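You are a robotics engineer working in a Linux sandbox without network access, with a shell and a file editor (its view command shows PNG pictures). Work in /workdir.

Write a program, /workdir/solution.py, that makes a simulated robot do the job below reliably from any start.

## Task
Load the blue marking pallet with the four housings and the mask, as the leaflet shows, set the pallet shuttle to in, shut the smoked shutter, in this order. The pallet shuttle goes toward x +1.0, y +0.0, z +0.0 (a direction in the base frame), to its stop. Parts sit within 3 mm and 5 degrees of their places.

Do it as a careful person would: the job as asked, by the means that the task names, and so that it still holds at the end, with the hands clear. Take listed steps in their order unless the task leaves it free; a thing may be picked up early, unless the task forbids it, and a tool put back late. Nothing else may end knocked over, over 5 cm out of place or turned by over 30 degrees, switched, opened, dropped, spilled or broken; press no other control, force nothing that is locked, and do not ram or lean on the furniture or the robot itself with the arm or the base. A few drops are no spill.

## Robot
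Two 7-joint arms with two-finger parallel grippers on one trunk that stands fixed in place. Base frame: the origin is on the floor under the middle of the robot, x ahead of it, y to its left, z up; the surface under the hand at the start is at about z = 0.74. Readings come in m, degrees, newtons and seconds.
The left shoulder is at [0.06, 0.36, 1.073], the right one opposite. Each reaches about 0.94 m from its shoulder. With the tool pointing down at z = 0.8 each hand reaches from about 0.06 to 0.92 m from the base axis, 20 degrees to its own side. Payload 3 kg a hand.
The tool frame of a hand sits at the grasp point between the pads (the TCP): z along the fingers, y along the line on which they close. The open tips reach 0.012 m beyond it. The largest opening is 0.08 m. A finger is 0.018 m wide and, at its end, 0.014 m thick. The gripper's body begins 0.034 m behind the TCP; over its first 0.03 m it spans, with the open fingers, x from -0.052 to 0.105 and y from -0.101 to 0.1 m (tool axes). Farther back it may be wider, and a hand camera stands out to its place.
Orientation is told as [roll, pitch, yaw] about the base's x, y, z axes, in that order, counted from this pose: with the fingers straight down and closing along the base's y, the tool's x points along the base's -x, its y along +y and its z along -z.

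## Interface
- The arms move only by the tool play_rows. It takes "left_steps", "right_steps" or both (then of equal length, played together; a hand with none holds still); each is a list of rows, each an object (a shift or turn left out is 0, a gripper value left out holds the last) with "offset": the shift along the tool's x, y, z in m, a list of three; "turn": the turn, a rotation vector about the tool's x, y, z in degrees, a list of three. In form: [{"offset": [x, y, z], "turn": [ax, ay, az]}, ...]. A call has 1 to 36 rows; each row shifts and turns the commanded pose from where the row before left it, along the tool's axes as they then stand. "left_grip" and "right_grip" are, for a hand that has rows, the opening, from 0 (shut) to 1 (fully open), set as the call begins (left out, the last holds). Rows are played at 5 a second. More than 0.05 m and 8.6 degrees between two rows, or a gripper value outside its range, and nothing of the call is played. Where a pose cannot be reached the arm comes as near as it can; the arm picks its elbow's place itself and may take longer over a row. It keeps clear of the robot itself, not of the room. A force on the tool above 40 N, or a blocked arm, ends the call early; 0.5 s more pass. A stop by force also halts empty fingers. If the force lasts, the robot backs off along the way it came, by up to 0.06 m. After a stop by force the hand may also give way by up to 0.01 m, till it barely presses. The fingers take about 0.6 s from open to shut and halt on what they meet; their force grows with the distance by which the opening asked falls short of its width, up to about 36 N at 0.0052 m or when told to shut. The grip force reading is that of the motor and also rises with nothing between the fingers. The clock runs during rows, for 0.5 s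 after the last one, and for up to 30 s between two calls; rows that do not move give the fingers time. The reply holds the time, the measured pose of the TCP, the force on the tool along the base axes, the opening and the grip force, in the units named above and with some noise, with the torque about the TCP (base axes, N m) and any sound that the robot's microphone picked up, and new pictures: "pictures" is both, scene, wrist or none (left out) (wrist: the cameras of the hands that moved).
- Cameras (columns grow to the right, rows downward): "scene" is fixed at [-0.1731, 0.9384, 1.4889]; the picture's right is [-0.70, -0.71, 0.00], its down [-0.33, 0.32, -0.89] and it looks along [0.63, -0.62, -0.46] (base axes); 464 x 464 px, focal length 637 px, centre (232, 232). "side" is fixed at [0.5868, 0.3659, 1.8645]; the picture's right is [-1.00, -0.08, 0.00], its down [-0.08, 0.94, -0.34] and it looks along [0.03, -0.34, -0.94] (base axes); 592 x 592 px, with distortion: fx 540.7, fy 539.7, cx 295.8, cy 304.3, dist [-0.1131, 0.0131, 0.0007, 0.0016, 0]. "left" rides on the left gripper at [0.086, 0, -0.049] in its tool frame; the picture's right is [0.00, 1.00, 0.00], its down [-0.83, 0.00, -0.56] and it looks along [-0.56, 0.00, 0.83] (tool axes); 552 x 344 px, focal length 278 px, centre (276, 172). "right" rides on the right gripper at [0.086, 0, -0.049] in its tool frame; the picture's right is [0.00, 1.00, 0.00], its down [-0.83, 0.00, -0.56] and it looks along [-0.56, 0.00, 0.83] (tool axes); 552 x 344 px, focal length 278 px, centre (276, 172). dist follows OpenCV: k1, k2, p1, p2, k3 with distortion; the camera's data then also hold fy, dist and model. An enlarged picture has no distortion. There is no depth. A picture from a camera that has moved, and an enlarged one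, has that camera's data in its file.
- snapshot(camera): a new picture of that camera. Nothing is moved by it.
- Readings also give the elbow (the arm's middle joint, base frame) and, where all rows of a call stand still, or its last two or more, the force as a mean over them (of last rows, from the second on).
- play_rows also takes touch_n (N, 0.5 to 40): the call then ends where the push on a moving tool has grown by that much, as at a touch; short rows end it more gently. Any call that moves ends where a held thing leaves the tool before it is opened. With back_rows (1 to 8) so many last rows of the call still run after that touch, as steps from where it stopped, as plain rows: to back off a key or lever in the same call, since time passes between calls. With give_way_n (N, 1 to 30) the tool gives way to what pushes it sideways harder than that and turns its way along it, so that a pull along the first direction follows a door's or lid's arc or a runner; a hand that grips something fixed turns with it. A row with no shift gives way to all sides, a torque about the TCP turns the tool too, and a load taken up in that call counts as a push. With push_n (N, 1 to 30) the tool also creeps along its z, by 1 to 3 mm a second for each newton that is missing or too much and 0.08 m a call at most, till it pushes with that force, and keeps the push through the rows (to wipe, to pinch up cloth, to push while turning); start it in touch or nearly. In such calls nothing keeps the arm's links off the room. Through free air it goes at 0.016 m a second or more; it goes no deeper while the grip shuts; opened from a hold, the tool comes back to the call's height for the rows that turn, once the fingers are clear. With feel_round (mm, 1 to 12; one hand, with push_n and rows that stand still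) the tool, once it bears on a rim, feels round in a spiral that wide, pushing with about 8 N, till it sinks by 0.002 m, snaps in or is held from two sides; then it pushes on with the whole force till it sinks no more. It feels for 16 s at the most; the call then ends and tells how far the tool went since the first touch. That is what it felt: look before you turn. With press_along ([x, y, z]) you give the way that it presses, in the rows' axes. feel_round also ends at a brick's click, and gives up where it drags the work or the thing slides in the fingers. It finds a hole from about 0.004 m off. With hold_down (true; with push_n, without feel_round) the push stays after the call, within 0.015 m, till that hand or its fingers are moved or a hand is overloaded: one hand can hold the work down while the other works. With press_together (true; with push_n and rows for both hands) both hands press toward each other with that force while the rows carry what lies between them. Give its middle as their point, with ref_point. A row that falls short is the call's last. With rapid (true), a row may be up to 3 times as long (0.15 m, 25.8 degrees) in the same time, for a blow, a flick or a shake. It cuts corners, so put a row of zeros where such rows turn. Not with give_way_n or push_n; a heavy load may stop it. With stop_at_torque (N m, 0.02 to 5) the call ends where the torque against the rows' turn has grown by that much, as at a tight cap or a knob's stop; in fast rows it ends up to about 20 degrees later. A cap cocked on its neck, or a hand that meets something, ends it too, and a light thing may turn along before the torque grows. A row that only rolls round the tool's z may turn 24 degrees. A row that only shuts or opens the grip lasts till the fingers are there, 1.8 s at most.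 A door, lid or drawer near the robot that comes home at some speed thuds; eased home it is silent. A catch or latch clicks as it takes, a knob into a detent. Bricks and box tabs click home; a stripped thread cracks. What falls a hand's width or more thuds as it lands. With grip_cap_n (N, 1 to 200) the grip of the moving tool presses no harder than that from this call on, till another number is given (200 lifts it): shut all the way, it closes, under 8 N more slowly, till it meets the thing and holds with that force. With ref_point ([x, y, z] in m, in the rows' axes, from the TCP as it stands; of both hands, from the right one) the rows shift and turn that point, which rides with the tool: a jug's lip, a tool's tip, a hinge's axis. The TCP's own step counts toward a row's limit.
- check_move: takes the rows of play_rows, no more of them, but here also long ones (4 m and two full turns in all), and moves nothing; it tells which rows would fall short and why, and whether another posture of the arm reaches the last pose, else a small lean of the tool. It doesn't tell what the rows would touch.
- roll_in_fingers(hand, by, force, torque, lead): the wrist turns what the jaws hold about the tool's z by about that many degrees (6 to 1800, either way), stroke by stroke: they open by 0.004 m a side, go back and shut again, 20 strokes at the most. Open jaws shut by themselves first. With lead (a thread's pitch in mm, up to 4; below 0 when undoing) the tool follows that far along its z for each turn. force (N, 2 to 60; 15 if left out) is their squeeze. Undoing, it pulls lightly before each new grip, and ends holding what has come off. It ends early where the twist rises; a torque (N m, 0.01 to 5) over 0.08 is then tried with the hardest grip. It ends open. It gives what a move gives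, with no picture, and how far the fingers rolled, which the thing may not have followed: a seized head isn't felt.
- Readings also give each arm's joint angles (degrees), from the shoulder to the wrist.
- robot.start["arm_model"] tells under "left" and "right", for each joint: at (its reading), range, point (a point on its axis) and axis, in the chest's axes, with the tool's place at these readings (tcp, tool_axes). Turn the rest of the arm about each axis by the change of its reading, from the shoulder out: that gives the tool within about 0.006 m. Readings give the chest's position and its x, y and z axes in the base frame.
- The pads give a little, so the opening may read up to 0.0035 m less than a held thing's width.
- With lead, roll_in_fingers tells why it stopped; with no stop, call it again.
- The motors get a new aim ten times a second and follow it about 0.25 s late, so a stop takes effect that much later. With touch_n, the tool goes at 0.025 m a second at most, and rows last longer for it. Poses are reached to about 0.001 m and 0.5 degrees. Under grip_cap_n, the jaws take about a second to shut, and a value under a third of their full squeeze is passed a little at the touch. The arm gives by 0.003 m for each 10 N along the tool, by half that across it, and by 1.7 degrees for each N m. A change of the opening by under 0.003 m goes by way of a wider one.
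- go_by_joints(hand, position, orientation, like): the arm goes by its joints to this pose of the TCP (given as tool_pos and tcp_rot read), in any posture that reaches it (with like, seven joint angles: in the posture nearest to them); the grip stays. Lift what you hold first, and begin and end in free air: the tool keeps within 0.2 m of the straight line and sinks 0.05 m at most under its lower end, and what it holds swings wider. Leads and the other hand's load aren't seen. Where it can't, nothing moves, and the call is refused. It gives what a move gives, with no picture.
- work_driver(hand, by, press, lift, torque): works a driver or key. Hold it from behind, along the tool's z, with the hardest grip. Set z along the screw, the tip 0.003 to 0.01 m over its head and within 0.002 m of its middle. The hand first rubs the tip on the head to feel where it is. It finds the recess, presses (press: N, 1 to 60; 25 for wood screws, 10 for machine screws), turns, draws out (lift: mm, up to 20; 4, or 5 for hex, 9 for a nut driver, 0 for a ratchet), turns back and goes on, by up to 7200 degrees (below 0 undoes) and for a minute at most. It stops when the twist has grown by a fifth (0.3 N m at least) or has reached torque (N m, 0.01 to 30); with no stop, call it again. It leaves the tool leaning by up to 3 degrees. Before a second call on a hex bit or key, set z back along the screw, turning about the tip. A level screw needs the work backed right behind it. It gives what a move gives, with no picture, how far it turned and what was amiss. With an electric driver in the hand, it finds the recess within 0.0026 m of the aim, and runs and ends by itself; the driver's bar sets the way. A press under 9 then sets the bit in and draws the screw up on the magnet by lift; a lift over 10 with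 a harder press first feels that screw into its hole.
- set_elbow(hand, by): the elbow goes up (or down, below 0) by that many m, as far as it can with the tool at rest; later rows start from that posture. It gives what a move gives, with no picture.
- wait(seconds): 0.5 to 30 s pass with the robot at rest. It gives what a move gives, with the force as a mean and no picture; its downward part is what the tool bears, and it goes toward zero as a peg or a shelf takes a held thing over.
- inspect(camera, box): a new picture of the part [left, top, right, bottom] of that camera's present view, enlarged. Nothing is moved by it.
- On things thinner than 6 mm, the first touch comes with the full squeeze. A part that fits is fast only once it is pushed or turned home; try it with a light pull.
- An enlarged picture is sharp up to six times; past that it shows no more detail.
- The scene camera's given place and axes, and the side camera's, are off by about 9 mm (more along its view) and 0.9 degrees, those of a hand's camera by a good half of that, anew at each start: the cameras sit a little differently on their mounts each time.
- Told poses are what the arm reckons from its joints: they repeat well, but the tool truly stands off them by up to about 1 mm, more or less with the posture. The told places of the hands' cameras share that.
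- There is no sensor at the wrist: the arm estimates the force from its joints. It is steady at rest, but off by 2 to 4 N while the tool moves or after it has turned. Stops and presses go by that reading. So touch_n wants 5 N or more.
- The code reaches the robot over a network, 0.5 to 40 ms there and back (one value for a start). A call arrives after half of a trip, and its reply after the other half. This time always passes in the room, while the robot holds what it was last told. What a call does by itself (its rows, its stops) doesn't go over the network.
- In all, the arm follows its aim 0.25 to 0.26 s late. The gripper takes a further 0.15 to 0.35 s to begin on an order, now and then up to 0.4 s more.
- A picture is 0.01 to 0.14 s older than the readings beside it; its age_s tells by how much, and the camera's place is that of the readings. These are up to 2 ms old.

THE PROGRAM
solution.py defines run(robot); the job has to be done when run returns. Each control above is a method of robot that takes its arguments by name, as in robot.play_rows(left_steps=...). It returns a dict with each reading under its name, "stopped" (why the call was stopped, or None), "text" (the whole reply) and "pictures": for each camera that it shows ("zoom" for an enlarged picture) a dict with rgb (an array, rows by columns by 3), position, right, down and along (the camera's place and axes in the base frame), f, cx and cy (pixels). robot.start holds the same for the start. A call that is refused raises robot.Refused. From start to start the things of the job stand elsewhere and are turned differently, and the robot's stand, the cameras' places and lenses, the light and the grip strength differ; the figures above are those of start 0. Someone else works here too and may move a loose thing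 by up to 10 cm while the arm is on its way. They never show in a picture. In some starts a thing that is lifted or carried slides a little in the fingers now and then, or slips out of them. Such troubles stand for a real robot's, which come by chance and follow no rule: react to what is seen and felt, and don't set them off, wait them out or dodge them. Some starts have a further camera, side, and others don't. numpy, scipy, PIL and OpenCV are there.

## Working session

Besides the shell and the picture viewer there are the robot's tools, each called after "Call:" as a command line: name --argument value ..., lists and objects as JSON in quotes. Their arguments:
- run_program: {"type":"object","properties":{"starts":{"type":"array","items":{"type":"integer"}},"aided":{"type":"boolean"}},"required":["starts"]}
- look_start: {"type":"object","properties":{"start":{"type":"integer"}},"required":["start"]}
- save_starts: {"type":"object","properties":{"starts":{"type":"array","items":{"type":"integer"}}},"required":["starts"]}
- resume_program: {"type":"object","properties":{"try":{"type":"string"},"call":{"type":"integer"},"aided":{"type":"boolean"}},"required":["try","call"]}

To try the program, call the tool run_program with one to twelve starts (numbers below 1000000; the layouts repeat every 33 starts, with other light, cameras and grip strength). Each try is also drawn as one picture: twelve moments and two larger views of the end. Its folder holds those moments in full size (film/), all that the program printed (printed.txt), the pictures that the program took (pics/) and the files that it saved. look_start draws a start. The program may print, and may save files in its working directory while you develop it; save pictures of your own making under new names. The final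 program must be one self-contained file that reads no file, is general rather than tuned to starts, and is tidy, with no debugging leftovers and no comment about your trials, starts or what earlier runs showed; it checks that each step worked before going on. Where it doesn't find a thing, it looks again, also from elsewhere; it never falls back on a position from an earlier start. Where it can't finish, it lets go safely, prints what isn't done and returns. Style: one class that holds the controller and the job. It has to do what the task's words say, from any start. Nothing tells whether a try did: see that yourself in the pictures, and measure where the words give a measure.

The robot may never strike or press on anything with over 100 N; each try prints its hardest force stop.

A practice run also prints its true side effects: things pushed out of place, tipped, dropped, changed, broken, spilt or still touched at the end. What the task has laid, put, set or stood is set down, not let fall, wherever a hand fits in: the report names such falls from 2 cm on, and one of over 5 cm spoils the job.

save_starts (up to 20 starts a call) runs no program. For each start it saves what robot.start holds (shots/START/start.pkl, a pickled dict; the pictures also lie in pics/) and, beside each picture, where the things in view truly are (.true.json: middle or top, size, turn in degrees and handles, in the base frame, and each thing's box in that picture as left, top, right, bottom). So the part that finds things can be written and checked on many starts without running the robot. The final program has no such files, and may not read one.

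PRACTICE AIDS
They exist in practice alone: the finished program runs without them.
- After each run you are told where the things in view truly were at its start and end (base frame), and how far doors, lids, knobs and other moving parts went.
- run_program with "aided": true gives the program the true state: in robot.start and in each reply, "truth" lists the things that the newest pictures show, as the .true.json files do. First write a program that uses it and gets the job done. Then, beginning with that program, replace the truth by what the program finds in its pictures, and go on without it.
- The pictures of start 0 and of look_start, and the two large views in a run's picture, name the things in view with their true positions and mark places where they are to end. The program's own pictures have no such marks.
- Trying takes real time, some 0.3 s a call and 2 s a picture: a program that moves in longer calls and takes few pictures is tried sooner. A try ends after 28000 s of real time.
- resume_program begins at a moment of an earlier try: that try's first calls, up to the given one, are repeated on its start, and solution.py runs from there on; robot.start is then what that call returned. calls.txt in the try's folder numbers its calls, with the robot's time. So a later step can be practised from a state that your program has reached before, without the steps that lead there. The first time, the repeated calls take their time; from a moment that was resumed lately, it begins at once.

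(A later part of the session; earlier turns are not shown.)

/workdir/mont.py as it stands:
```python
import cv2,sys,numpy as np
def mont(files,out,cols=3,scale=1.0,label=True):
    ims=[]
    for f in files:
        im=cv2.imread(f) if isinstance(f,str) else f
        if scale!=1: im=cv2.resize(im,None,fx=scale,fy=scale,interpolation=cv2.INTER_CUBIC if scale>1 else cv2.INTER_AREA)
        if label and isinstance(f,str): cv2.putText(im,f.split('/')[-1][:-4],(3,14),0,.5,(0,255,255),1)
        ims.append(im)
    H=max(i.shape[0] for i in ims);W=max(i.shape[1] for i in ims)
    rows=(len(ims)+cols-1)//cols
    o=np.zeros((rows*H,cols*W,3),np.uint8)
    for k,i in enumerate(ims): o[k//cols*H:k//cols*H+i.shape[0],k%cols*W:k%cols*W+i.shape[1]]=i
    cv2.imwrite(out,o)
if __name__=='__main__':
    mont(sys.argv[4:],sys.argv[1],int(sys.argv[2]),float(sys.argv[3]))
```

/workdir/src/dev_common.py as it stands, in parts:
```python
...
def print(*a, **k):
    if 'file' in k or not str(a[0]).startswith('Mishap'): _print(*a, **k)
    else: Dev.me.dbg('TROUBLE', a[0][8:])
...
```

Call:
run_program --starts '[212,213,214,215,216,217,218,219,220,221,222,223]'

```text
start 212: the program ran to its end; ended at 395 s after 245 calls; force stops 0; side effects: none; picture: runs/043_start212/film.png
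truly, at the start (base frame, m): sensor housing middle [0.575, 0.219, 0.751], turned 91.0 degrees; sensor housing middle [0.521, -0.231, 0.751], turned -30.0 degrees; sensor housing middle [0.519, 0.151, 0.751], turned -73.0 degrees; sensor housing middle [0.596, -0.213, 0.751], turned 61.0 degrees; marking mask middle [0.83, 0.215, 0.751], turned 177.0 degrees; pallet shuttle middle [0.623, -0.01, 0.763], slid to 0.0 (shut 0.0, open 0.195); smoked shutter middle [0.768, -0.01, 0.894], slid to 0.0846 (shut 0.0, open 0.085); marking pallet middle [0.635, -0.01, 0.785], turned -90.0 degrees
truly, at the end (base frame, m): sensor housing middle [0.83, 0.038, 0.782], turned 91.0 degrees; sensor housing middle [0.83, 0.007, 0.782], turned -90.0 degrees; sensor housing middle [0.83, -0.027, 0.782], turned -90.0 degrees; sensor housing middle [0.83, -0.058, 0.782], turned 90.0 degrees; marking mask middle [0.831, -0.01, 0.804], turned -90.0 degrees; pallet shuttle middle [0.818, -0.01, 0.763], slid to 0.195 (shut 0.0, open 0.195); smoked shutter middle [0.768, -0.01, 0.81], slid to -0.0 (shut 0.0, open 0.085)
truly, parts that move: pallet shuttle slides from 0 (shut) to 195 (open) mm: 0 at the start, 0 to 195 on the way, 195 at the end; smoked shutter slides from 0 (shut) to 85 (open) mm: 84.6 at the start, -0 to 84.6 on the way, -0 at the end
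Mishap: the black housing slipped out of the fingers.
Done: the pallet is loaded, the shuttle is in and the shutter is shut.

start 213: the program ran to its end; ended at 335 s after 214 calls; force stops 0; side effects: none; picture: runs/043_start213/film.png
truly, at the start (base frame, m): sensor housing middle [0.533, 0.196, 0.751], turned -103.0 degrees; sensor housing middle [0.434, -0.19, 0.751], turned -171.0 degrees; sensor housing middle [0.463, 0.258, 0.751], turned 80.0 degrees; sensor housing middle [0.534, -0.193, 0.751], turned -95.0 degrees; marking mask middle [0.777, 0.252, 0.751], turned 163.0 degrees; pallet shuttle middle [0.523, -0.01, 0.763], slid to 0.0 (shut 0.0, open 0.195); smoked shutter middle [0.668, -0.01, 0.894], slid to 0.0846 (shut 0.0, open 0.085); marking pallet middle [0.535, -0.01, 0.785], turned -90.0 degrees; leaflet middle [0.864, -0.359, 0.873], turned -83.0 degrees
truly, at the end (base frame, m): sensor housing middle [0.73, 0.039, 0.782], turned -90.0 degrees; sensor housing middle [0.73, 0.008, 0.782], turned -90.0 degrees; sensor housing middle [0.73, -0.026, 0.782], turned 90.0 degrees; sensor housing middle [0.73, -0.057, 0.782], turned -90.0 degrees; marking mask middle [0.73, -0.01, 0.804], turned 90.0 degrees; pallet shuttle middle [0.718, -0.01, 0.763], slid to 0.195 (shut 0.0, open 0.195); smoked shutter middle [0.668, -0.01, 0.81], slid to -0.0 (shut 0.0, open 0.085)
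truly, parts that move: pallet shuttle slides from 0 (shut) to 195 (open) mm: 0 at the start, 0 to 195 on the way, 195 at the end; smoked shutter slides from 0 (shut) to 85 (open) mm: 84.6 at the start, -0 to 84.6 on the way, -0 at the end
Mishap: the black housing is not where it was seen.
Done: the pallet is loaded, the shuttle is in and the shutter is shut.

start 214: the program ran to its end; ended at 395 s after 241 calls; force stops 0; side effects: none; picture: runs/043_start214/film.png
truly, at the start (base frame, m): sensor housing middle [0.544, 0.174, 0.751], turned -162.0 degrees; sensor housing middle [0.385, -0.21, 0.751], turned 101.0 degrees; sensor housing middle [0.352, 0.185, 0.751], turned 107.0 degrees; sensor housing middle [0.428, -0.303, 0.751], turned -1.0 degrees; marking mask middle [0.666, 0.266, 0.751], turned 21.0 degrees; pallet shuttle middle [0.423, -0.01, 0.763], slid to 0.0 (shut 0.0, open 0.195); smoked shutter middle [0.568, -0.01, 0.894], slid to 0.0846 (shut 0.0, open 0.085); leaflet middle [0.687, -0.369, 0.873], turned -86.0 degrees; marking pallet middle [0.435, -0.01, 0.785], turned -90.0 degrees
truly, at the end (base frame, m): sensor housing middle [0.63, 0.038, 0.782], turned -90.0 degrees; sensor housing middle [0.631, 0.007, 0.782], turned 90.0 degrees; sensor housing middle [0.631, -0.026, 0.782], turned 90.0 degrees; sensor housing middle [0.631, -0.058, 0.782], turned -91.0 degrees; marking mask middle [0.631, -0.009, 0.804], turned 90.0 degrees; pallet shuttle middle [0.618, -0.01, 0.763], slid to 0.195 (shut 0.0, open 0.195); smoked shutter middle [0.568, -0.01, 0.81], slid to -0.0 (shut 0.0, open 0.085)
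truly, parts that move: pallet shuttle slides from 0 (shut) to 195 (open) mm: 0 at the start, 0 to 195 on the way, 195 at the end; smoked shutter slides from 0 (shut) to 85 (open) mm: 84.6 at the start, -0 to 84.6 on the way, -0 at the end
Done: the pallet is loaded, the shuttle is in and the shutter is shut.

start 215: the program ran to its end; ended at 328 s after 196 calls; force stops 0; side effects: none; picture: runs/043_start215/film.png
truly, at the start (base frame, m): sensor housing middle [0.583, -0.078, 0.751], turned 113.0 degrees; sensor housing middle [0.803, -0.372, 0.751], turned -107.0 degrees; sensor housing middle [0.78, 0.384, 0.751], turned -117.0 degrees; sensor housing middle [0.569, -0.148, 0.751], turned 166.0 degrees; marking mask middle [0.719, 0.203, 0.751], turned 18.0 degrees; pallet shuttle middle [0.723, -0.01, 0.763], slid to 0.0 (shut 0.0, open 0.195); smoked shutter middle [0.868, -0.01, 0.894], slid to 0.0846 (shut 0.0, open 0.085); marking pallet middle [0.735, -0.01, 0.785], turned -90.0 degrees
truly, at the end (base frame, m): sensor housing middle [0.93, 0.039, 0.782], turned 90.0 degrees; sensor housing middle [0.93, 0.008, 0.782], turned -90.0 degrees; sensor housing middle [0.93, -0.026, 0.782], turned -90.0 degrees; sensor housing middle [0.931, -0.057, 0.782], turned 90.0 degrees; marking mask middle [0.931, -0.009, 0.804], turned 90.0 degrees; pallet shuttle middle [0.918, -0.01, 0.763], slid to 0.195 (shut 0.0, open 0.195); smoked shutter middle [0.868, -0.01, 0.81], slid to -0.0 (shut 0.0, open 0.085)
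truly, parts that move: pallet shuttle slides from 0 (shut) to 195 (open) mm: 0 at the start, 0 to 195 on the way, 195 at the end; smoked shutter slides from 0 (shut) to 85 (open) mm: 84.6 at the start, -0 to 84.6 on the way, -0 at the end
Done: the pallet is loaded, the shuttle is in and the shutter is shut.

start 216: the program ran to its end; ended at 326 s after 205 calls; force stops 0; side effects: none; picture: runs/043_start216/film.png
truly, at the start (base frame, m): sensor housing middle [0.658, 0.218, 0.751], turned 72.0 degrees; sensor housing middle [0.62, -0.148, 0.751], turned 124.0 degrees; sensor housing middle [0.757, 0.246, 0.751], turned -125.0 degrees; sensor housing middle [0.476, -0.141, 0.751], turned 91.0 degrees; marking mask middle [0.609, 0.317, 0.751], turned 179.0 degrees; pallet shuttle middle [0.573, 0.04, 0.763], slid to 0.0 (shut 0.0, open 0.195); smoked shutter middle [0.718, 0.04, 0.894], slid to 0.0846 (shut 0.0, open 0.085); marking pallet middle [0.585, 0.04, 0.785], turned -90.0 degrees; leaflet middle [0.899, -0.321, 0.873], turned -90.0 degrees
truly, at the end (base frame, m): sensor housing middle [0.781, 0.087, 0.782], turned 90.0 degrees; sensor housing middle [0.78, 0.056, 0.782], turned 90.0 degrees; sensor housing middle [0.781, 0.022, 0.782], turned 90.0 degrees; sensor housing middle [0.78, -0.008, 0.782], turned 90.0 degrees; marking mask middle [0.781, 0.04, 0.804], turned 90.0 degrees; pallet shuttle middle [0.768, 0.04, 0.763], slid to 0.195 (shut 0.0, open 0.195); smoked shutter middle [0.718, 0.04, 0.81], slid to -0.0 (shut 0.0, open 0.085)
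truly, parts that move: pallet shuttle slides from 0 (shut) to 195 (open) mm: 0 at the start, 0 to 195 on the way, 195 at the end; smoked shutter slides from 0 (shut) to 85 (open) mm: 84.6 at the start, -0 to 84.6 on the way, -0 at the end
Done: the pallet is loaded, the shuttle is in and the shutter is shut.

start 217: the program ran to its end; ended at 630 s after 396 calls; force stops 0; side effects: none; picture: runs/043_start217/film.png
truly, at the start (base frame, m): sensor housing middle [0.346, 0.166, 0.751], turned 132.0 degrees; sensor housing middle [0.402, -0.185, 0.751], turned -43.0 degrees; sensor housing middle [0.361, 0.35, 0.751], turned 161.0 degrees; sensor housing middle [0.519, -0.213, 0.751], turned 155.0 degrees; marking mask middle [0.586, 0.31, 0.751], turned 112.0 degrees; pallet shuttle middle [0.423, -0.01, 0.763], slid to 0.0 (shut 0.0, open 0.195); smoked shutter middle [0.568, -0.01, 0.894], slid to 0.0846 (shut 0.0, open 0.085); leaflet middle [0.744, -0.384, 0.873], turned -90.0 degrees
truly, at the end (base frame, m): sensor housing middle [0.63, 0.038, 0.782], turned 90.0 degrees; sensor housing middle [0.63, 0.007, 0.782], turned -90.0 degrees; sensor housing middle [0.63, -0.028, 0.782], turned 90.0 degrees; sensor housing middle [0.63, -0.058, 0.782], turned -90.0 degrees; marking mask middle [0.63, -0.01, 0.804], turned 90.0 degrees; pallet shuttle middle [0.618, -0.01, 0.763], slid to 0.195 (shut 0.0, open 0.195); smoked shutter middle [0.568, -0.01, 0.81], slid to -0.0 (shut 0.0, open 0.085)
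truly, parts that move: pallet shuttle slides from 0 (shut) to 195 (open) mm: 0 at the start, 0 to 195 on the way, 195 at the end; smoked shutter slides from 0 (shut) to 85 (open) mm: 84.6 at the start, -0 to 84.6 on the way, -0 at the end
Mishap: the red housing is not where it was seen.
Mishap: the silver housing slipped out of the fingers.
Mishap: the gold housing slipped out of the fingers.
Done: the pallet is loaded, the shuttle is in and the shutter is shut.

start 218: the program ran to its end; ended at 381 s after 224 calls; force stops 0; side effects: none; picture: runs/043_start218/film.png
truly, at the start (base frame, m): sensor housing middle [0.482, 0.032, 0.751], turned 80.0 degrees; sensor housing middle [0.718, -0.311, 0.751], turned 32.0 degrees; sensor housing middle [0.564, 0.161, 0.751], turned 106.0 degrees; sensor housing middle [0.682, -0.255, 0.751], turned -91.0 degrees; marking mask middle [0.9, 0.299, 0.751], turned 179.0 degrees; pallet shuttle middle [0.623, -0.01, 0.763], slid to 0.0 (shut 0.0, open 0.195); smoked shutter middle [0.768, -0.01, 0.894], slid to 0.0846 (shut 0.0, open 0.085); marking pallet middle [0.635, -0.01, 0.785], turned -90.0 degrees; leaflet middle [0.9, -0.37, 0.873], turned -93.0 degrees
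truly, at the end (base frame, m): sensor housing middle [0.83, 0.039, 0.782], turned 90.0 degrees; sensor housing middle [0.831, 0.008, 0.782], turned 90.0 degrees; sensor housing middle [0.83, -0.026, 0.782], turned 90.0 degrees; sensor housing middle [0.831, -0.057, 0.782], turned -90.0 degrees; marking mask middle [0.831, -0.01, 0.804], turned -90.0 degrees; pallet shuttle middle [0.818, -0.01, 0.763], slid to 0.195 (shut 0.0, open 0.195); smoked shutter middle [0.768, -0.01, 0.81], slid to -0.0 (shut 0.0, open 0.085)
truly, parts that move: pallet shuttle slides from 0 (shut) to 195 (open) mm: 0 at the start, 0 to 195 on the way, 195 at the end; smoked shutter slides from 0 (shut) to 85 (open) mm: 84.6 at the start, -0 to 84.6 on the way, -0 at the end
Mishap: the fingers met something on the way to the mask.
Done: the pallet is loaded, the shuttle is in and the shutter is shut.

start 219: the program ran to its end; ended at 371 s after 217 calls; force stops 0; side effects: none; picture: runs/043_start219/film.png
truly, at the start (base frame, m): sensor housing middle [0.58, 0.17, 0.751], turned -141.0 degrees; sensor housing middle [0.522, -0.273, 0.751], turned -88.0 degrees; sensor housing middle [0.496, 0.265, 0.751], turned -4.0 degrees; sensor housing middle [0.652, -0.202, 0.751], turned 34.0 degrees; marking mask middle [0.791, 0.259, 0.751], turned -135.0 degrees; pallet shuttle middle [0.523, -0.01, 0.763], slid to 0.0 (shut 0.0, open 0.195); smoked shutter middle [0.668, -0.01, 0.894], slid to 0.0846 (shut 0.0, open 0.085); marking pallet middle [0.535, -0.01, 0.785], turned -90.0 degrees
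truly, at the end (base frame, m): sensor housing middle [0.73, 0.038, 0.782], turned -90.0 degrees; sensor housing middle [0.73, 0.007, 0.782], turned -90.0 degrees; sensor housing middle [0.73, -0.027, 0.782], turned -90.0 degrees; sensor housing middle [0.73, -0.058, 0.782], turned -90.0 degrees; marking mask middle [0.731, -0.01, 0.804], turned -90.0 degrees; pallet shuttle middle [0.718, -0.01, 0.763], slid to 0.195 (shut 0.0, open 0.195); smoked shutter middle [0.668, -0.01, 0.81], slid to -0.0 (shut 0.0, open 0.085)
truly, parts that move: pallet shuttle slides from 0 (shut) to 195 (open) mm: 0 at the start, 0 to 195 on the way, 195 at the end; smoked shutter slides from 0 (shut) to 85 (open) mm: 84.6 at the start, -0 to 84.6 on the way, -0 at the end
Done: the pallet is loaded, the shuttle is in and the shutter is shut.

start 220: the program ran to its end; ended at 299 s after 192 calls; force stops 0; side effects: none; picture: runs/043_start220/film.png
truly, at the start (base frame, m): sensor housing middle [0.571, 0.337, 0.751], turned 160.0 degrees; sensor housing middle [0.663, -0.281, 0.751], turned -177.0 degrees; sensor housing middle [0.755, 0.306, 0.751], turned -115.0 degrees; sensor housing middle [0.525, 0.144, 0.751], turned -169.0 degrees; marking mask middle [0.6, 0.241, 0.751], turned 2.0 degrees; pallet shuttle middle [0.673, 0.04, 0.763], slid to 0.0 (shut 0.0, open 0.195); smoked shutter middle [0.818, 0.04, 0.894], slid to 0.0846 (shut 0.0, open 0.085); marking pallet middle [0.685, 0.04, 0.785], turned -90.0 degrees
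truly, at the end (base frame, m): sensor housing middle [0.88, 0.088, 0.782], turned 90.0 degrees; sensor housing middle [0.88, 0.057, 0.782], turned -90.0 degrees; sensor housing middle [0.88, 0.023, 0.782], turned -90.0 degrees; sensor housing middle [0.88, -0.008, 0.782], turned -90.0 degrees; marking mask middle [0.881, 0.04, 0.804], turned 90.0 degrees; pallet shuttle middle [0.868, 0.04, 0.763], slid to 0.195 (shut 0.0, open 0.195); smoked shutter middle [0.818, 0.04, 0.81], slid to -0.0 (shut 0.0, open 0.085)
truly, parts that move: pallet shuttle slides from 0 (shut) to 195 (open) mm: 0 at the start, 0 to 195 on the way, 195 at the end; smoked shutter slides from 0 (shut) to 85 (open) mm: 84.6 at the start, 0 to 84.6 on the way, -0 at the end
Done: the pallet is loaded, the shuttle is in and the shutter is shut.

start 221: the program ran to its end; ended at 479 s after 306 calls; force stops 0; side effects: none; picture: runs/043_start221/film.png
truly, at the start (base frame, m): sensor housing middle [0.823, 0.396, 0.751], turned -123.0 degrees; sensor housing middle [0.827, -0.165, 0.751], turned -29.0 degrees; sensor housing middle [0.774, 0.248, 0.751], turned -142.0 degrees; sensor housing middle [0.743, -0.158, 0.751], turned -156.0 degrees; marking mask middle [0.686, 0.26, 0.751], turned 87.0 degrees; pallet shuttle middle [0.773, 0.04, 0.763], slid to 0.0 (shut 0.0, open 0.195); smoked shutter middle [0.918, 0.04, 0.894], slid to 0.0846 (shut 0.0, open 0.085); marking pallet middle [0.785, 0.04, 0.785], turned -90.0 degrees
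truly, at the end (base frame, m): sensor housing middle [0.98, 0.089, 0.782], turned 90.0 degrees; sensor housing middle [0.981, 0.058, 0.782], turned -90.0 degrees; sensor housing middle [0.981, 0.024, 0.782], turned -90.0 degrees; sensor housing middle [0.981, -0.007, 0.782], turned -90.0 degrees; marking mask middle [0.981, 0.04, 0.804], turned 90.0 degrees; pallet shuttle middle [0.968, 0.04, 0.763], slid to 0.195 (shut 0.0, open 0.195); smoked shutter middle [0.918, 0.04, 0.81], slid to -0.0 (shut 0.0, open 0.085)
truly, parts that move: pallet shuttle slides from 0 (shut) to 195 (open) mm: 0 at the start, 0 to 195 on the way, 195 at the end; smoked shutter slides from 0 (shut) to 85 (open) mm: 84.6 at the start, -0 to 84.6 on the way, -0 at the end
Mishap: the red housing slipped out of the fingers.
Mishap: the black housing slipped out of the fingers.
Done: the pallet is loaded, the shuttle is in and the shutter is shut.

start 222: the program ran to its end; ended at 323 s after 195 calls; force stops 0; side effects: none; picture: runs/043_start222/film.png
truly, at the start (base frame, m): sensor housing middle [0.503, -0.075, 0.751], turned -52.0 degrees; sensor housing middle [0.468, 0.018, 0.751], turned 7.0 degrees; sensor housing middle [0.481, 0.245, 0.751], turned 146.0 degrees; sensor housing middle [0.542, -0.242, 0.751], turned -156.0 degrees; marking mask middle [0.771, 0.235, 0.751], turned 180.0 degrees; pallet shuttle middle [0.623, -0.01, 0.763], slid to 0.0 (shut 0.0, open 0.195); smoked shutter middle [0.768, -0.01, 0.894], slid to 0.0846 (shut 0.0, open 0.085); marking pallet middle [0.635, -0.01, 0.785], turned -90.0 degrees
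truly, at the end (base frame, m): sensor housing middle [0.83, 0.038, 0.782], turned -90.0 degrees; sensor housing middle [0.83, 0.007, 0.782], turned -90.0 degrees; sensor housing middle [0.83, -0.027, 0.782], turned 90.0 degrees; sensor housing middle [0.83, -0.058, 0.782], turned -90.0 degrees; marking mask middle [0.83, -0.011, 0.804], turned -90.0 degrees; pallet shuttle middle [0.818, -0.01, 0.763], slid to 0.195 (shut 0.0, open 0.195); smoked shutter middle [0.768, -0.01, 0.81], slid to -0.0 (shut 0.0, open 0.085)
truly, parts that move: pallet shuttle slides from 0 (shut) to 195 (open) mm: 0 at the start, 0 to 195 on the way, 195 at the end; smoked shutter slides from 0 (shut) to 85 (open) mm: 84.6 at the start, -0 to 84.6 on the way, -0 at the end
Done: the pallet is loaded, the shuttle is in and the shutter is shut.

start 223: the program ran to its end; ended at 585 s after 356 calls; force stops 0; side effects: none; picture: runs/043_start223/film.png
truly, at the start (base frame, m): sensor housing middle [0.762, 0.331, 0.751], turned -125.0 degrees; sensor housing middle [0.628, -0.247, 0.751], turned -149.0 degrees; sensor housing middle [0.765, 0.434, 0.751], turned -64.0 degrees; sensor housing middle [0.524, -0.231, 0.751], turned 34.0 degrees; marking mask middle [0.575, 0.348, 0.751], turned 61.0 degrees; pallet shuttle middle [0.673, 0.04, 0.763], slid to 0.0 (shut 0.0, open 0.195); smoked shutter middle [0.818, 0.04, 0.894], slid to 0.0846 (shut 0.0, open 0.085); marking pallet middle [0.685, 0.04, 0.785], turned -90.0 degrees
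truly, at the end (base frame, m): sensor housing middle [0.88, 0.089, 0.782], turned -90.0 degrees; sensor housing middle [0.88, 0.058, 0.782], turned -90.0 degrees; sensor housing middle [0.88, 0.024, 0.782], turned 90.0 degrees; sensor housing middle [0.88, -0.007, 0.782], turned 90.0 degrees; marking mask middle [0.881, 0.041, 0.804], turned 90.0 degrees; pallet shuttle middle [0.868, 0.04, 0.763], slid to 0.195 (shut 0.0, open 0.195); smoked shutter middle [0.818, 0.04, 0.81], slid to -0.0 (shut 0.0, open 0.085)
truly, parts that move: pallet shuttle slides from 0 (shut) to 195 (open) mm: 0 at the start, 0 to 195 on the way, 195 at the end; smoked shutter slides from 0 (shut) to 85 (open) mm: 84.6 at the start, -0 to 84.6 on the way, -0 at the end
Mishap: the black housing slipped out of the fingers.
Mishap: the gold housing slipped out of the fingers.
Done: the pallet is loaded, the shuttle is in and the shutter is shut.
```

```bash
cd /workdir && python - <<'E'
import glob
from mont import mont
fs=[sorted(glob.glob(f'runs/043_start{s}/pics/*_zoom.png'))[-2] for s in range(212,224)]
mont(fs,'v/a.png',4,0.62)
E
```

```text
(no output)
```

View /workdir/v/a.png

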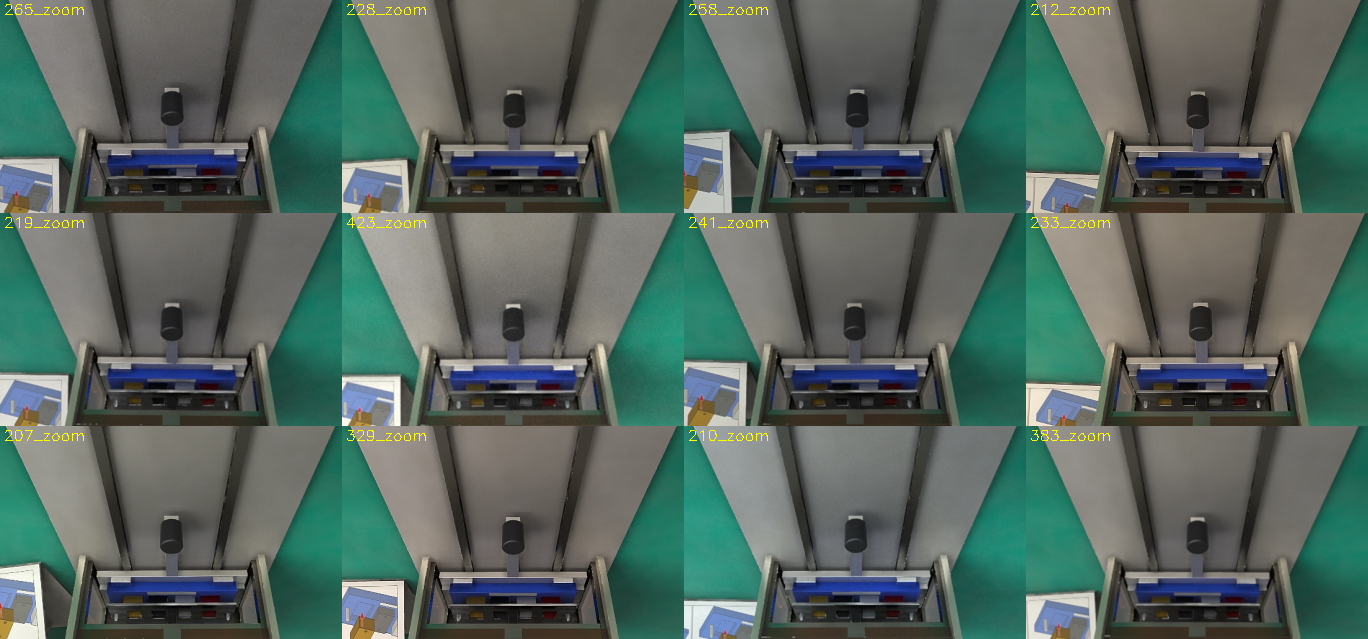

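Call:
run_program --starts '[224,225,226,227,228,229,230,231,232,233,234,235]'

```text
start 224: the program ran to its end; ended at 489 s after 298 calls; force stops 0; side effects: none; picture: runs/044_start224/film.png
truly, at the start (base frame, m): sensor housing middle [0.59, 0.197, 0.751], turned 78.0 degrees; sensor housing middle [0.617, -0.393, 0.751], turned 127.0 degrees; sensor housing middle [0.679, 0.249, 0.751], turned -48.0 degrees; sensor housing middle [0.661, -0.245, 0.751], turned -2.0 degrees; marking mask middle [0.869, 0.259, 0.751], turned 132.0 degrees; pallet shuttle middle [0.623, -0.01, 0.763], slid to 0.0 (shut 0.0, open 0.195); smoked shutter middle [0.768, -0.01, 0.894], slid to 0.0846 (shut 0.0, open 0.085); marking pallet middle [0.635, -0.01, 0.785], turned -90.0 degrees
truly, at the end (base frame, m): sensor housing middle [0.831, 0.037, 0.782], turned 90.0 degrees; sensor housing middle [0.831, 0.007, 0.782], turned 90.0 degrees; sensor housing middle [0.831, -0.027, 0.782], turned -90.0 degrees; sensor housing middle [0.831, -0.058, 0.782], turned -90.0 degrees; marking mask middle [0.831, -0.01, 0.804], turned -90.0 degrees; pallet shuttle middle [0.818, -0.01, 0.763], slid to 0.195 (shut 0.0, open 0.195); smoked shutter middle [0.768, -0.01, 0.81], slid to -0.0 (shut 0.0, open 0.085)
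truly, parts that move: pallet shuttle slides from 0 (shut) to 195 (open) mm: 0 at the start, 0 to 195 on the way, 195 at the end; smoked shutter slides from 0 (shut) to 85 (open) mm: 84.6 at the start, -0 to 84.6 on the way, -0 at the end
Mishap: the silver housing slipped out of the fingers.
Mishap: the mask slipped out of the fingers.
Done: the pallet is loaded, the shuttle is in and the shutter is shut.

start 225: the program ran to its end; ended at 336 s after 212 calls; force stops 0; side effects: none; picture: runs/044_start225/film.png
truly, at the start (base frame, m): sensor housing middle [0.729, 0.376, 0.751], turned -15.0 degrees; sensor housing middle [0.635, -0.125, 0.751], turned 84.0 degrees; sensor housing middle [0.479, 0.211, 0.751], turned 158.0 degrees; sensor housing middle [0.57, -0.169, 0.751], turned -121.0 degrees; marking mask middle [0.719, 0.264, 0.751], turned -29.0 degrees; pallet shuttle middle [0.573, 0.04, 0.763], slid to 0.0 (shut 0.0, open 0.195); smoked shutter middle [0.718, 0.04, 0.894], slid to 0.0846 (shut 0.0, open 0.085); marking pallet middle [0.585, 0.04, 0.785], turned -90.0 degrees
truly, at the end (base frame, m): sensor housing middle [0.78, 0.088, 0.782], turned -90.0 degrees; sensor housing middle [0.781, 0.057, 0.782], turned 91.0 degrees; sensor housing middle [0.781, 0.023, 0.782], turned 90.0 degrees; sensor housing middle [0.781, -0.008, 0.782], turned -90.0 degrees; marking mask middle [0.781, 0.04, 0.804], turned 90.0 degrees; pallet shuttle middle [0.768, 0.04, 0.763], slid to 0.195 (shut 0.0, open 0.195); smoked shutter middle [0.718, 0.04, 0.81], slid to -0.0 (shut 0.0, open 0.085)
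truly, parts that move: pallet shuttle slides from 0 (shut) to 195 (open) mm: 0 at the start, 0 to 195 on the way, 195 at the end; smoked shutter slides from 0 (shut) to 85 (open) mm: 84.6 at the start, -0 to 84.6 on the way, -0 at the end
Done: the pallet is loaded, the shuttle is in and the shutter is shut.

start 226: the program ran to its end; ended at 348 s after 211 calls; force stops 0; side effects: none; picture: runs/044_start226/film.png
truly, at the start (base frame, m): sensor housing middle [0.537, 0.294, 0.751], turned 175.0 degrees; sensor housing middle [0.677, -0.238, 0.751], turned -30.0 degrees; sensor housing middle [0.701, 0.153, 0.751], turned -62.0 degrees; sensor housing middle [0.564, -0.173, 0.751], turned -160.0 degrees; marking mask middle [0.758, 0.364, 0.751], turned 155.0 degrees; pallet shuttle middle [0.623, -0.01, 0.763], slid to 0.0 (shut 0.0, open 0.195); smoked shutter middle [0.768, -0.01, 0.894], slid to 0.0846 (shut 0.0, open 0.085); marking pallet middle [0.635, -0.01, 0.785], turned -90.0 degrees
truly, at the end (base frame, m): sensor housing middle [0.831, 0.038, 0.782], turned 90.0 degrees; sensor housing middle [0.831, 0.008, 0.782], turned -90.0 degrees; sensor housing middle [0.831, -0.027, 0.782], turned -90.0 degrees; sensor housing middle [0.831, -0.057, 0.782], turned -90.0 degrees; marking mask middle [0.831, -0.01, 0.804], turned 90.0 degrees; pallet shuttle middle [0.818, -0.01, 0.763], slid to 0.195 (shut 0.0, open 0.195); smoked shutter middle [0.768, -0.01, 0.81], slid to -0.0 (shut 0.0, open 0.085)
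truly, parts that move: pallet shuttle slides from 0 (shut) to 195 (open) mm: 0 at the start, 0 to 195 on the way, 195 at the end; smoked shutter slides from 0 (shut) to 85 (open) mm: 84.6 at the start, -0 to 84.6 on the way, -0 at the end
Done: the pallet is loaded, the shuttle is in and the shutter is shut.

start 227: the program ran to its end; ended at 373 s after 249 calls; force stops 0; side effects: none; picture: runs/044_start227/film.png
truly, at the start (base frame, m): sensor housing middle [0.748, 0.4, 0.751], turned -45.0 degrees; sensor housing middle [0.666, -0.145, 0.751], turned 28.0 degrees; sensor housing middle [0.765, 0.217, 0.751], turned 119.0 degrees; sensor housing middle [0.596, -0.123, 0.751], turned -133.0 degrees; marking mask middle [0.835, 0.38, 0.751], turned -84.0 degrees; pallet shuttle middle [0.723, 0.04, 0.763], slid to 0.0 (shut 0.0, open 0.195); smoked shutter middle [0.868, 0.04, 0.894], slid to 0.0846 (shut 0.0, open 0.085); marking pallet middle [0.735, 0.04, 0.785], turned -90.0 degrees
truly, at the end (base frame, m): sensor housing middle [0.931, 0.089, 0.782], turned -90.0 degrees; sensor housing middle [0.931, 0.058, 0.782], turned 90.0 degrees; sensor housing middle [0.931, 0.024, 0.782], turned 90.0 degrees; sensor housing middle [0.931, -0.007, 0.782], turned -90.0 degrees; marking mask middle [0.93, 0.041, 0.804], turned -91.0 degrees; pallet shuttle middle [0.918, 0.04, 0.763], slid to 0.195 (shut 0.0, open 0.195); smoked shutter middle [0.868, 0.04, 0.81], slid to -0.0 (shut 0.0, open 0.085)
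truly, parts that move: pallet shuttle slides from 0 (shut) to 195 (open) mm: 0 at the start, 0 to 195 on the way, 195 at the end; smoked shutter slides from 0 (shut) to 85 (open) mm: 84.6 at the start, -0 to 84.6 on the way, -0 at the end
Mishap: the silver housing is not where it was seen.
Done: the pallet is loaded, the shuttle is in and the shutter is shut.

start 228: the program ran to its end; ended at 357 s after 227 calls; force stops 0; side effects: none; picture: runs/044_start228/film.png
truly, at the start (base frame, m): sensor housing middle [0.493, 0.017, 0.751], turned -178.0 degrees; sensor housing middle [0.521, -0.132, 0.751], turned -124.0 degrees; sensor housing middle [0.612, 0.339, 0.751], turned -29.0 degrees; sensor housing middle [0.604, -0.154, 0.751], turned -148.0 degrees; marking mask middle [0.794, 0.383, 0.751], turned 104.0 degrees; pallet shuttle middle [0.623, 0.09, 0.763], slid to 0.0 (shut 0.0, open 0.195); smoked shutter middle [0.768, 0.09, 0.894], slid to 0.0846 (shut 0.0, open 0.085); marking pallet middle [0.635, 0.09, 0.785], turned -90.0 degrees
truly, at the end (base frame, m): sensor housing middle [0.83, 0.138, 0.782], turned 90.0 degrees; sensor housing middle [0.83, 0.108, 0.782], turned -90.0 degrees; sensor housing middle [0.83, 0.074, 0.782], turned -90.0 degrees; sensor housing middle [0.83, 0.043, 0.782], turned -90.0 degrees; marking mask middle [0.831, 0.091, 0.804], turned 90.0 degrees; pallet shuttle middle [0.818, 0.09, 0.763], slid to 0.195 (shut 0.0, open 0.195); smoked shutter middle [0.768, 0.09, 0.81], slid to -0.0 (shut 0.0, open 0.085)
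truly, parts that move: pallet shuttle slides from 0 (shut) to 195 (open) mm: 0 at the start, 0 to 195 on the way, 195 at the end; smoked shutter slides from 0 (shut) to 85 (open) mm: 84.6 at the start, -0 to 84.6 on the way, -0 at the end
Done: the pallet is loaded, the shuttle is in and the shutter is shut.

start 229: the program ran to its end; ended at 698 s after 422 calls; force stops 0; side effects: none; picture: runs/044_start229/film.png
truly, at the start (base frame, m): sensor housing middle [0.543, 0.21, 0.751], turned 61.0 degrees; sensor housing middle [0.524, -0.173, 0.751], turned -104.0 degrees; sensor housing middle [0.466, 0.184, 0.751], turned -104.0 degrees; sensor housing middle [0.516, -0.249, 0.751], turned -1.0 degrees; marking mask middle [0.652, 0.251, 0.751], turned 55.0 degrees; pallet shuttle middle [0.523, -0.01, 0.763], slid to 0.0 (shut 0.0, open 0.195); smoked shutter middle [0.668, -0.01, 0.894], slid to 0.0846 (shut 0.0, open 0.085); leaflet middle [0.871, -0.326, 0.873], turned -103.0 degrees; marking pallet middle [0.535, -0.01, 0.785], turned -90.0 degrees
truly, at the end (base frame, m): sensor housing middle [0.731, 0.039, 0.782], turned 90.0 degrees; sensor housing middle [0.73, 0.007, 0.782], turned -91.0 degrees; sensor housing middle [0.73, -0.026, 0.782], turned -90.0 degrees; sensor housing middle [0.73, -0.057, 0.782], turned 90.0 degrees; marking mask middle [0.731, -0.01, 0.804], turned 90.0 degrees; pallet shuttle middle [0.718, -0.01, 0.763], slid to 0.195 (shut 0.0, open 0.195); smoked shutter middle [0.668, -0.01, 0.81], slid to -0.0 (shut 0.0, open 0.085)
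truly, parts that move: pallet shuttle slides from 0 (shut) to 195 (open) mm: 0 at the start, 0 to 195 on the way, 195 at the end; smoked shutter slides from 0 (shut) to 85 (open) mm: 84.6 at the start, -0 to 84.6 on the way, -0 at the end
Mishap: the red housing slipped out of the fingers.
Mishap: the black housing slipped out of the fingers.
Done: the pallet is loaded, the shuttle is in and the shutter is shut.

start 230: the program ran to its end; ended at 335 s after 213 calls; force stops 0; side effects: none; picture: runs/044_start230/film.png
truly, at the start (base frame, m): sensor housing middle [0.655, 0.214, 0.751], turned -45.0 degrees; sensor housing middle [0.774, -0.318, 0.751], turned -66.0 degrees; sensor housing middle [0.648, 0.328, 0.751], turned 21.0 degrees; sensor housing middle [0.757, -0.202, 0.751], turned -65.0 degrees; marking mask middle [0.796, 0.291, 0.751], turned 84.0 degrees; pallet shuttle middle [0.673, 0.04, 0.763], slid to 0.0 (shut 0.0, open 0.195); smoked shutter middle [0.818, 0.04, 0.894], slid to 0.0846 (shut 0.0, open 0.085); marking pallet middle [0.685, 0.04, 0.785], turned -90.0 degrees
truly, at the end (base frame, m): sensor housing middle [0.88, 0.088, 0.782], turned -90.0 degrees; sensor housing middle [0.881, 0.057, 0.782], turned -90.0 degrees; sensor housing middle [0.881, 0.023, 0.782], turned 90.0 degrees; sensor housing middle [0.881, -0.008, 0.782], turned -90.0 degrees; marking mask middle [0.881, 0.04, 0.804], turned 90.0 degrees; pallet shuttle middle [0.868, 0.04, 0.763], slid to 0.195 (shut 0.0, open 0.195); smoked shutter middle [0.818, 0.04, 0.81], slid to -0.0 (shut 0.0, open 0.085)
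truly, parts that move: pallet shuttle slides from 0 (shut) to 195 (open) mm: 0 at the start, 0 to 195 on the way, 195 at the end; smoked shutter slides from 0 (shut) to 85 (open) mm: 84.6 at the start, -0 to 84.7 on the way, -0 at the end
Mishap: the black housing is not where it was seen.
Done: the pallet is loaded, the shuttle is in and the shutter is shut.

start 231: the program ran to its end; ended at 312 s after 195 calls; force stops 0; side effects: none; picture: runs/044_start231/film.png
truly, at the start (base frame, m): sensor housing middle [0.543, 0.35, 0.751], turned 58.0 degrees; sensor housing middle [0.622, -0.16, 0.751], turned 123.0 degrees; sensor housing middle [0.531, 0.217, 0.751], turned -84.0 degrees; sensor housing middle [0.725, -0.174, 0.751], turned -142.0 degrees; marking mask middle [0.86, 0.364, 0.751], turned 31.0 degrees; pallet shuttle middle [0.673, 0.09, 0.763], slid to 0.0 (shut 0.0, open 0.195); smoked shutter middle [0.818, 0.09, 0.894], slid to 0.0846 (shut 0.0, open 0.085); marking pallet middle [0.685, 0.09, 0.785], turned -90.0 degrees; leaflet middle [1.003, -0.261, 0.873], turned -87.0 degrees
truly, at the end (base frame, m): sensor housing middle [0.881, 0.139, 0.782], turned 90.0 degrees; sensor housing middle [0.88, 0.108, 0.782], turned 90.0 degrees; sensor housing middle [0.881, 0.074, 0.782], turned -90.0 degrees; sensor housing middle [0.88, 0.043, 0.782], turned -90.0 degrees; marking mask middle [0.88, 0.091, 0.804], turned 90.0 degrees; pallet shuttle middle [0.868, 0.09, 0.763], slid to 0.195 (shut 0.0, open 0.195); smoked shutter middle [0.818, 0.09, 0.81], slid to -0.0 (shut 0.0, open 0.085)
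truly, parts that move: pallet shuttle slides from 0 (shut) to 195 (open) mm: 0 at the start, 0 to 195 on the way, 195 at the end; smoked shutter slides from 0 (shut) to 85 (open) mm: 84.6 at the start, 0 to 84.6 on the way, -0 at the end
Done: the pallet is loaded, the shuttle is in and the shutter is shut.

start 232: the program ran to its end; ended at 332 s after 213 calls; force stops 0; side effects: none; picture: runs/044_start232/film.png
truly, at the start (base frame, m): sensor housing middle [0.618, 0.218, 0.751], turned -66.0 degrees; sensor housing middle [0.646, -0.139, 0.751], turned -9.0 degrees; sensor housing middle [0.581, 0.296, 0.751], turned 101.0 degrees; sensor housing middle [0.764, -0.243, 0.751], turned -152.0 degrees; marking mask middle [0.865, 0.281, 0.751], turned -154.0 degrees; pallet shuttle middle [0.673, 0.04, 0.763], slid to 0.0 (shut 0.0, open 0.195); smoked shutter middle [0.818, 0.04, 0.894], slid to 0.0846 (shut 0.0, open 0.085); marking pallet middle [0.685, 0.04, 0.785], turned -90.0 degrees
truly, at the end (base frame, m): sensor housing middle [0.88, 0.089, 0.782], turned -89.0 degrees; sensor housing middle [0.88, 0.057, 0.782], turned -90.0 degrees; sensor housing middle [0.88, 0.024, 0.782], turned 90.0 degrees; sensor housing middle [0.88, -0.007, 0.782], turned -90.0 degrees; marking mask middle [0.881, 0.041, 0.804], turned -90.0 degrees; pallet shuttle middle [0.868, 0.04, 0.763], slid to 0.195 (shut 0.0, open 0.195); smoked shutter middle [0.818, 0.04, 0.81], slid to -0.0 (shut 0.0, open 0.085)
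truly, parts that move: pallet shuttle slides from 0 (shut) to 195 (open) mm: 0 at the start, 0 to 195 on the way, 195 at the end; smoked shutter slides from 0 (shut) to 85 (open) mm: 84.6 at the start, 0 to 84.6 on the way, -0 at the end
Mishap: the red housing is not where it was seen.
Done: the pallet is loaded, the shuttle is in and the shutter is shut.

start 233: the program ran to its end; ended at 316 s after 199 calls; force stops 0; side effects: none; picture: runs/044_start233/film.png
truly, at the start (base frame, m): sensor housing middle [0.348, 0.22, 0.751], turned 111.0 degrees; sensor housing middle [0.436, -0.233, 0.751], turned 135.0 degrees; sensor housing middle [0.559, 0.395, 0.751], turned 165.0 degrees; sensor housing middle [0.46, -0.168, 0.751], turned 65.0 degrees; marking mask middle [0.651, 0.256, 0.751], turned -26.0 degrees; pallet shuttle middle [0.473, 0.04, 0.763], slid to 0.0 (shut 0.0, open 0.195); smoked shutter middle [0.618, 0.04, 0.894], slid to 0.0846 (shut 0.0, open 0.085); marking pallet middle [0.485, 0.04, 0.785], turned -90.0 degrees; leaflet middle [0.833, -0.318, 0.873], turned -91.0 degrees
truly, at the end (base frame, m): sensor housing middle [0.68, 0.088, 0.782], turned 90.0 degrees; sensor housing middle [0.679, 0.057, 0.782], turned 90.0 degrees; sensor housing middle [0.68, 0.023, 0.782], turned 90.0 degrees; sensor housing middle [0.679, -0.008, 0.782], turned 90.0 degrees; marking mask middle [0.68, 0.04, 0.804], turned 90.0 degrees; pallet shuttle middle [0.668, 0.04, 0.763], slid to 0.195 (shut 0.0, open 0.195); smoked shutter middle [0.618, 0.04, 0.81], slid to -0.0 (shut 0.0, open 0.085)
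truly, parts that move: pallet shuttle slides from 0 (shut) to 195 (open) mm: 0 at the start, 0 to 195 on the way, 195 at the end; smoked shutter slides from 0 (shut) to 85 (open) mm: 84.6 at the start, 0 to 84.6 on the way, -0 at the end
Done: the pallet is loaded, the shuttle is in and the shutter is shut.

start 234: the program ran to its end; ended at 426 s after 262 calls; force stops 0; side effects: none; picture: runs/044_start234/film.png
truly, at the start (base frame, m): sensor housing middle [0.312, 0.155, 0.751], turned 102.0 degrees; sensor housing middle [0.496, -0.203, 0.751], turned 46.0 degrees; sensor housing middle [0.714, 0.199, 0.751], turned 162.0 degrees; sensor housing middle [0.433, -0.23, 0.751], turned 106.0 degrees; marking mask middle [0.496, 0.353, 0.751], turned 130.0 degrees; pallet shuttle middle [0.423, -0.01, 0.763], slid to 0.0 (shut 0.0, open 0.195); smoked shutter middle [0.568, -0.01, 0.894], slid to 0.0846 (shut 0.0, open 0.085); leaflet middle [0.715, -0.375, 0.873], turned -94.0 degrees; marking pallet middle [0.435, -0.01, 0.785], turned -90.0 degrees
truly, at the end (base frame, m): sensor housing middle [0.63, 0.038, 0.782], turned 90.0 degrees; sensor housing middle [0.63, 0.008, 0.782], turned 90.0 degrees; sensor housing middle [0.63, -0.027, 0.782], turned -90.0 degrees; sensor housing middle [0.631, -0.057, 0.782], turned 90.0 degrees; marking mask middle [0.63, -0.01, 0.804], turned 90.0 degrees; pallet shuttle middle [0.618, -0.01, 0.763], slid to 0.195 (shut 0.0, open 0.195); smoked shutter middle [0.568, -0.01, 0.81], slid to -0.0 (shut 0.0, open 0.085)
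truly, parts that move: pallet shuttle slides from 0 (shut) to 195 (open) mm: 0 at the start, 0 to 195 on the way, 195 at the end; smoked shutter slides from 0 (shut) to 85 (open) mm: 84.6 at the start, -0 to 84.6 on the way, -0 at the end
Mishap: the black housing slipped out of the fingers.
Done: the pallet is loaded, the shuttle is in and the shutter is shut.

start 235: the program ran to its end; ended at 332 s after 203 calls; force stops 0; side effects: none; picture: runs/044_start235/film.png
truly, at the start (base frame, m): sensor housing middle [0.38, 0.088, 0.751], turned 59.0 degrees; sensor housing middle [0.38, -0.091, 0.751], turned 41.0 degrees; sensor housing middle [0.612, 0.375, 0.751], turned -162.0 degrees; sensor housing middle [0.631, -0.22, 0.751], turned -175.0 degrees; marking mask middle [0.528, 0.216, 0.751], turned 23.0 degrees; pallet shuttle middle [0.523, -0.01, 0.763], slid to 0.0 (shut 0.0, open 0.195); smoked shutter middle [0.668, -0.01, 0.894], slid to 0.0846 (shut 0.0, open 0.085); marking pallet middle [0.535, -0.01, 0.785], turned -90.0 degrees; leaflet middle [0.865, -0.348, 0.873], turned -81.0 degrees
truly, at the end (base frame, m): sensor housing middle [0.73, 0.039, 0.782], turned 90.0 degrees; sensor housing middle [0.73, 0.008, 0.782], turned 90.0 degrees; sensor housing middle [0.73, -0.026, 0.782], turned -90.0 degrees; sensor housing middle [0.73, -0.057, 0.782], turned -90.0 degrees; marking mask middle [0.73, -0.01, 0.804], turned 90.0 degrees; pallet shuttle middle [0.718, -0.01, 0.763], slid to 0.195 (shut 0.0, open 0.195); smoked shutter middle [0.668, -0.01, 0.81], slid to -0.0 (shut 0.0, open 0.085)
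truly, parts that move: pallet shuttle slides from 0 (shut) to 195 (open) mm: 0 at the start, 0 to 195 on the way, 195 at the end; smoked shutter slides from 0 (shut) to 85 (open) mm: 84.6 at the start, 0 to 84.6 on the way, -0 at the end
Done: the pallet is loaded, the shuttle is in and the shutter is shut.
```

```bash
cd /workdir && cmp solution.py final_candidate_4.py && echo same && wc -l solution.py && cat mont.py | head -40 && python3 -c "
import glob
from mont import mont
fs=[sorted(glob.glob(f'runs/044_start{s}/pics/*_zoom.png'))[-2] for s in range(224,236)]
print(fs)
mont(fs,'v/a.png',4,0.62)
"
```

```text
same
1566 solution.py
import cv2,sys,numpy as np
def mont(files,out,cols=3,scale=1.0,label=True):
    ims=[]
    for f in files:
        im=cv2.imread(f) if isinstance(f,str) else f
        if scale!=1: im=cv2.resize(im,None,fx=scale,fy=scale,interpolation=cv2.INTER_CUBIC if scale>1 else cv2.INTER_AREA)
        if label and isinstance(f,str): cv2.putText(im,f.split('/')[-1][:-4],(3,14),0,.5,(0,255,255),1)
        ims.append(im)
    H=max(i.shape[0] for i in ims);W=max(i.shape[1] for i in ims)
    rows=(len(ims)+cols-1)//cols
    o=np.zeros((rows*H,cols*W,3),np.uint8)
    for k,i in enumerate(ims): o[k//cols*H:k//cols*H+i.shape[0],k%cols*W:k%cols*W+i.shape[1]]=i
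    cv2.imwrite(out,o)
if __name__=='__main__':
    mont(sys.argv[4:],sys.argv[1],int(sys.argv[2]),float(sys.argv[3]))
['runs/044_start224/pics/320_zoom.png', 'runs/044_start225/pics/228_zoom.png', 'runs/044_start226/pics/228_zoom.png', 'runs/044_start227/pics/267_zoom.png', 'runs/044_start228/pics/244_zoom.png', 'runs/044_start229/pics/450_zoom.png', 'runs/044_start230/pics/231_zoom.png', 'runs/044_start231/pics/209_zoom.png', 'runs/044_start232/pics/229_zoom.png', 'runs/044_start233/pics/214_zoom.png', 'runs/044_start234/pics/282_zoom.png', 'runs/044_start235/pics/216_zoom.png']
```

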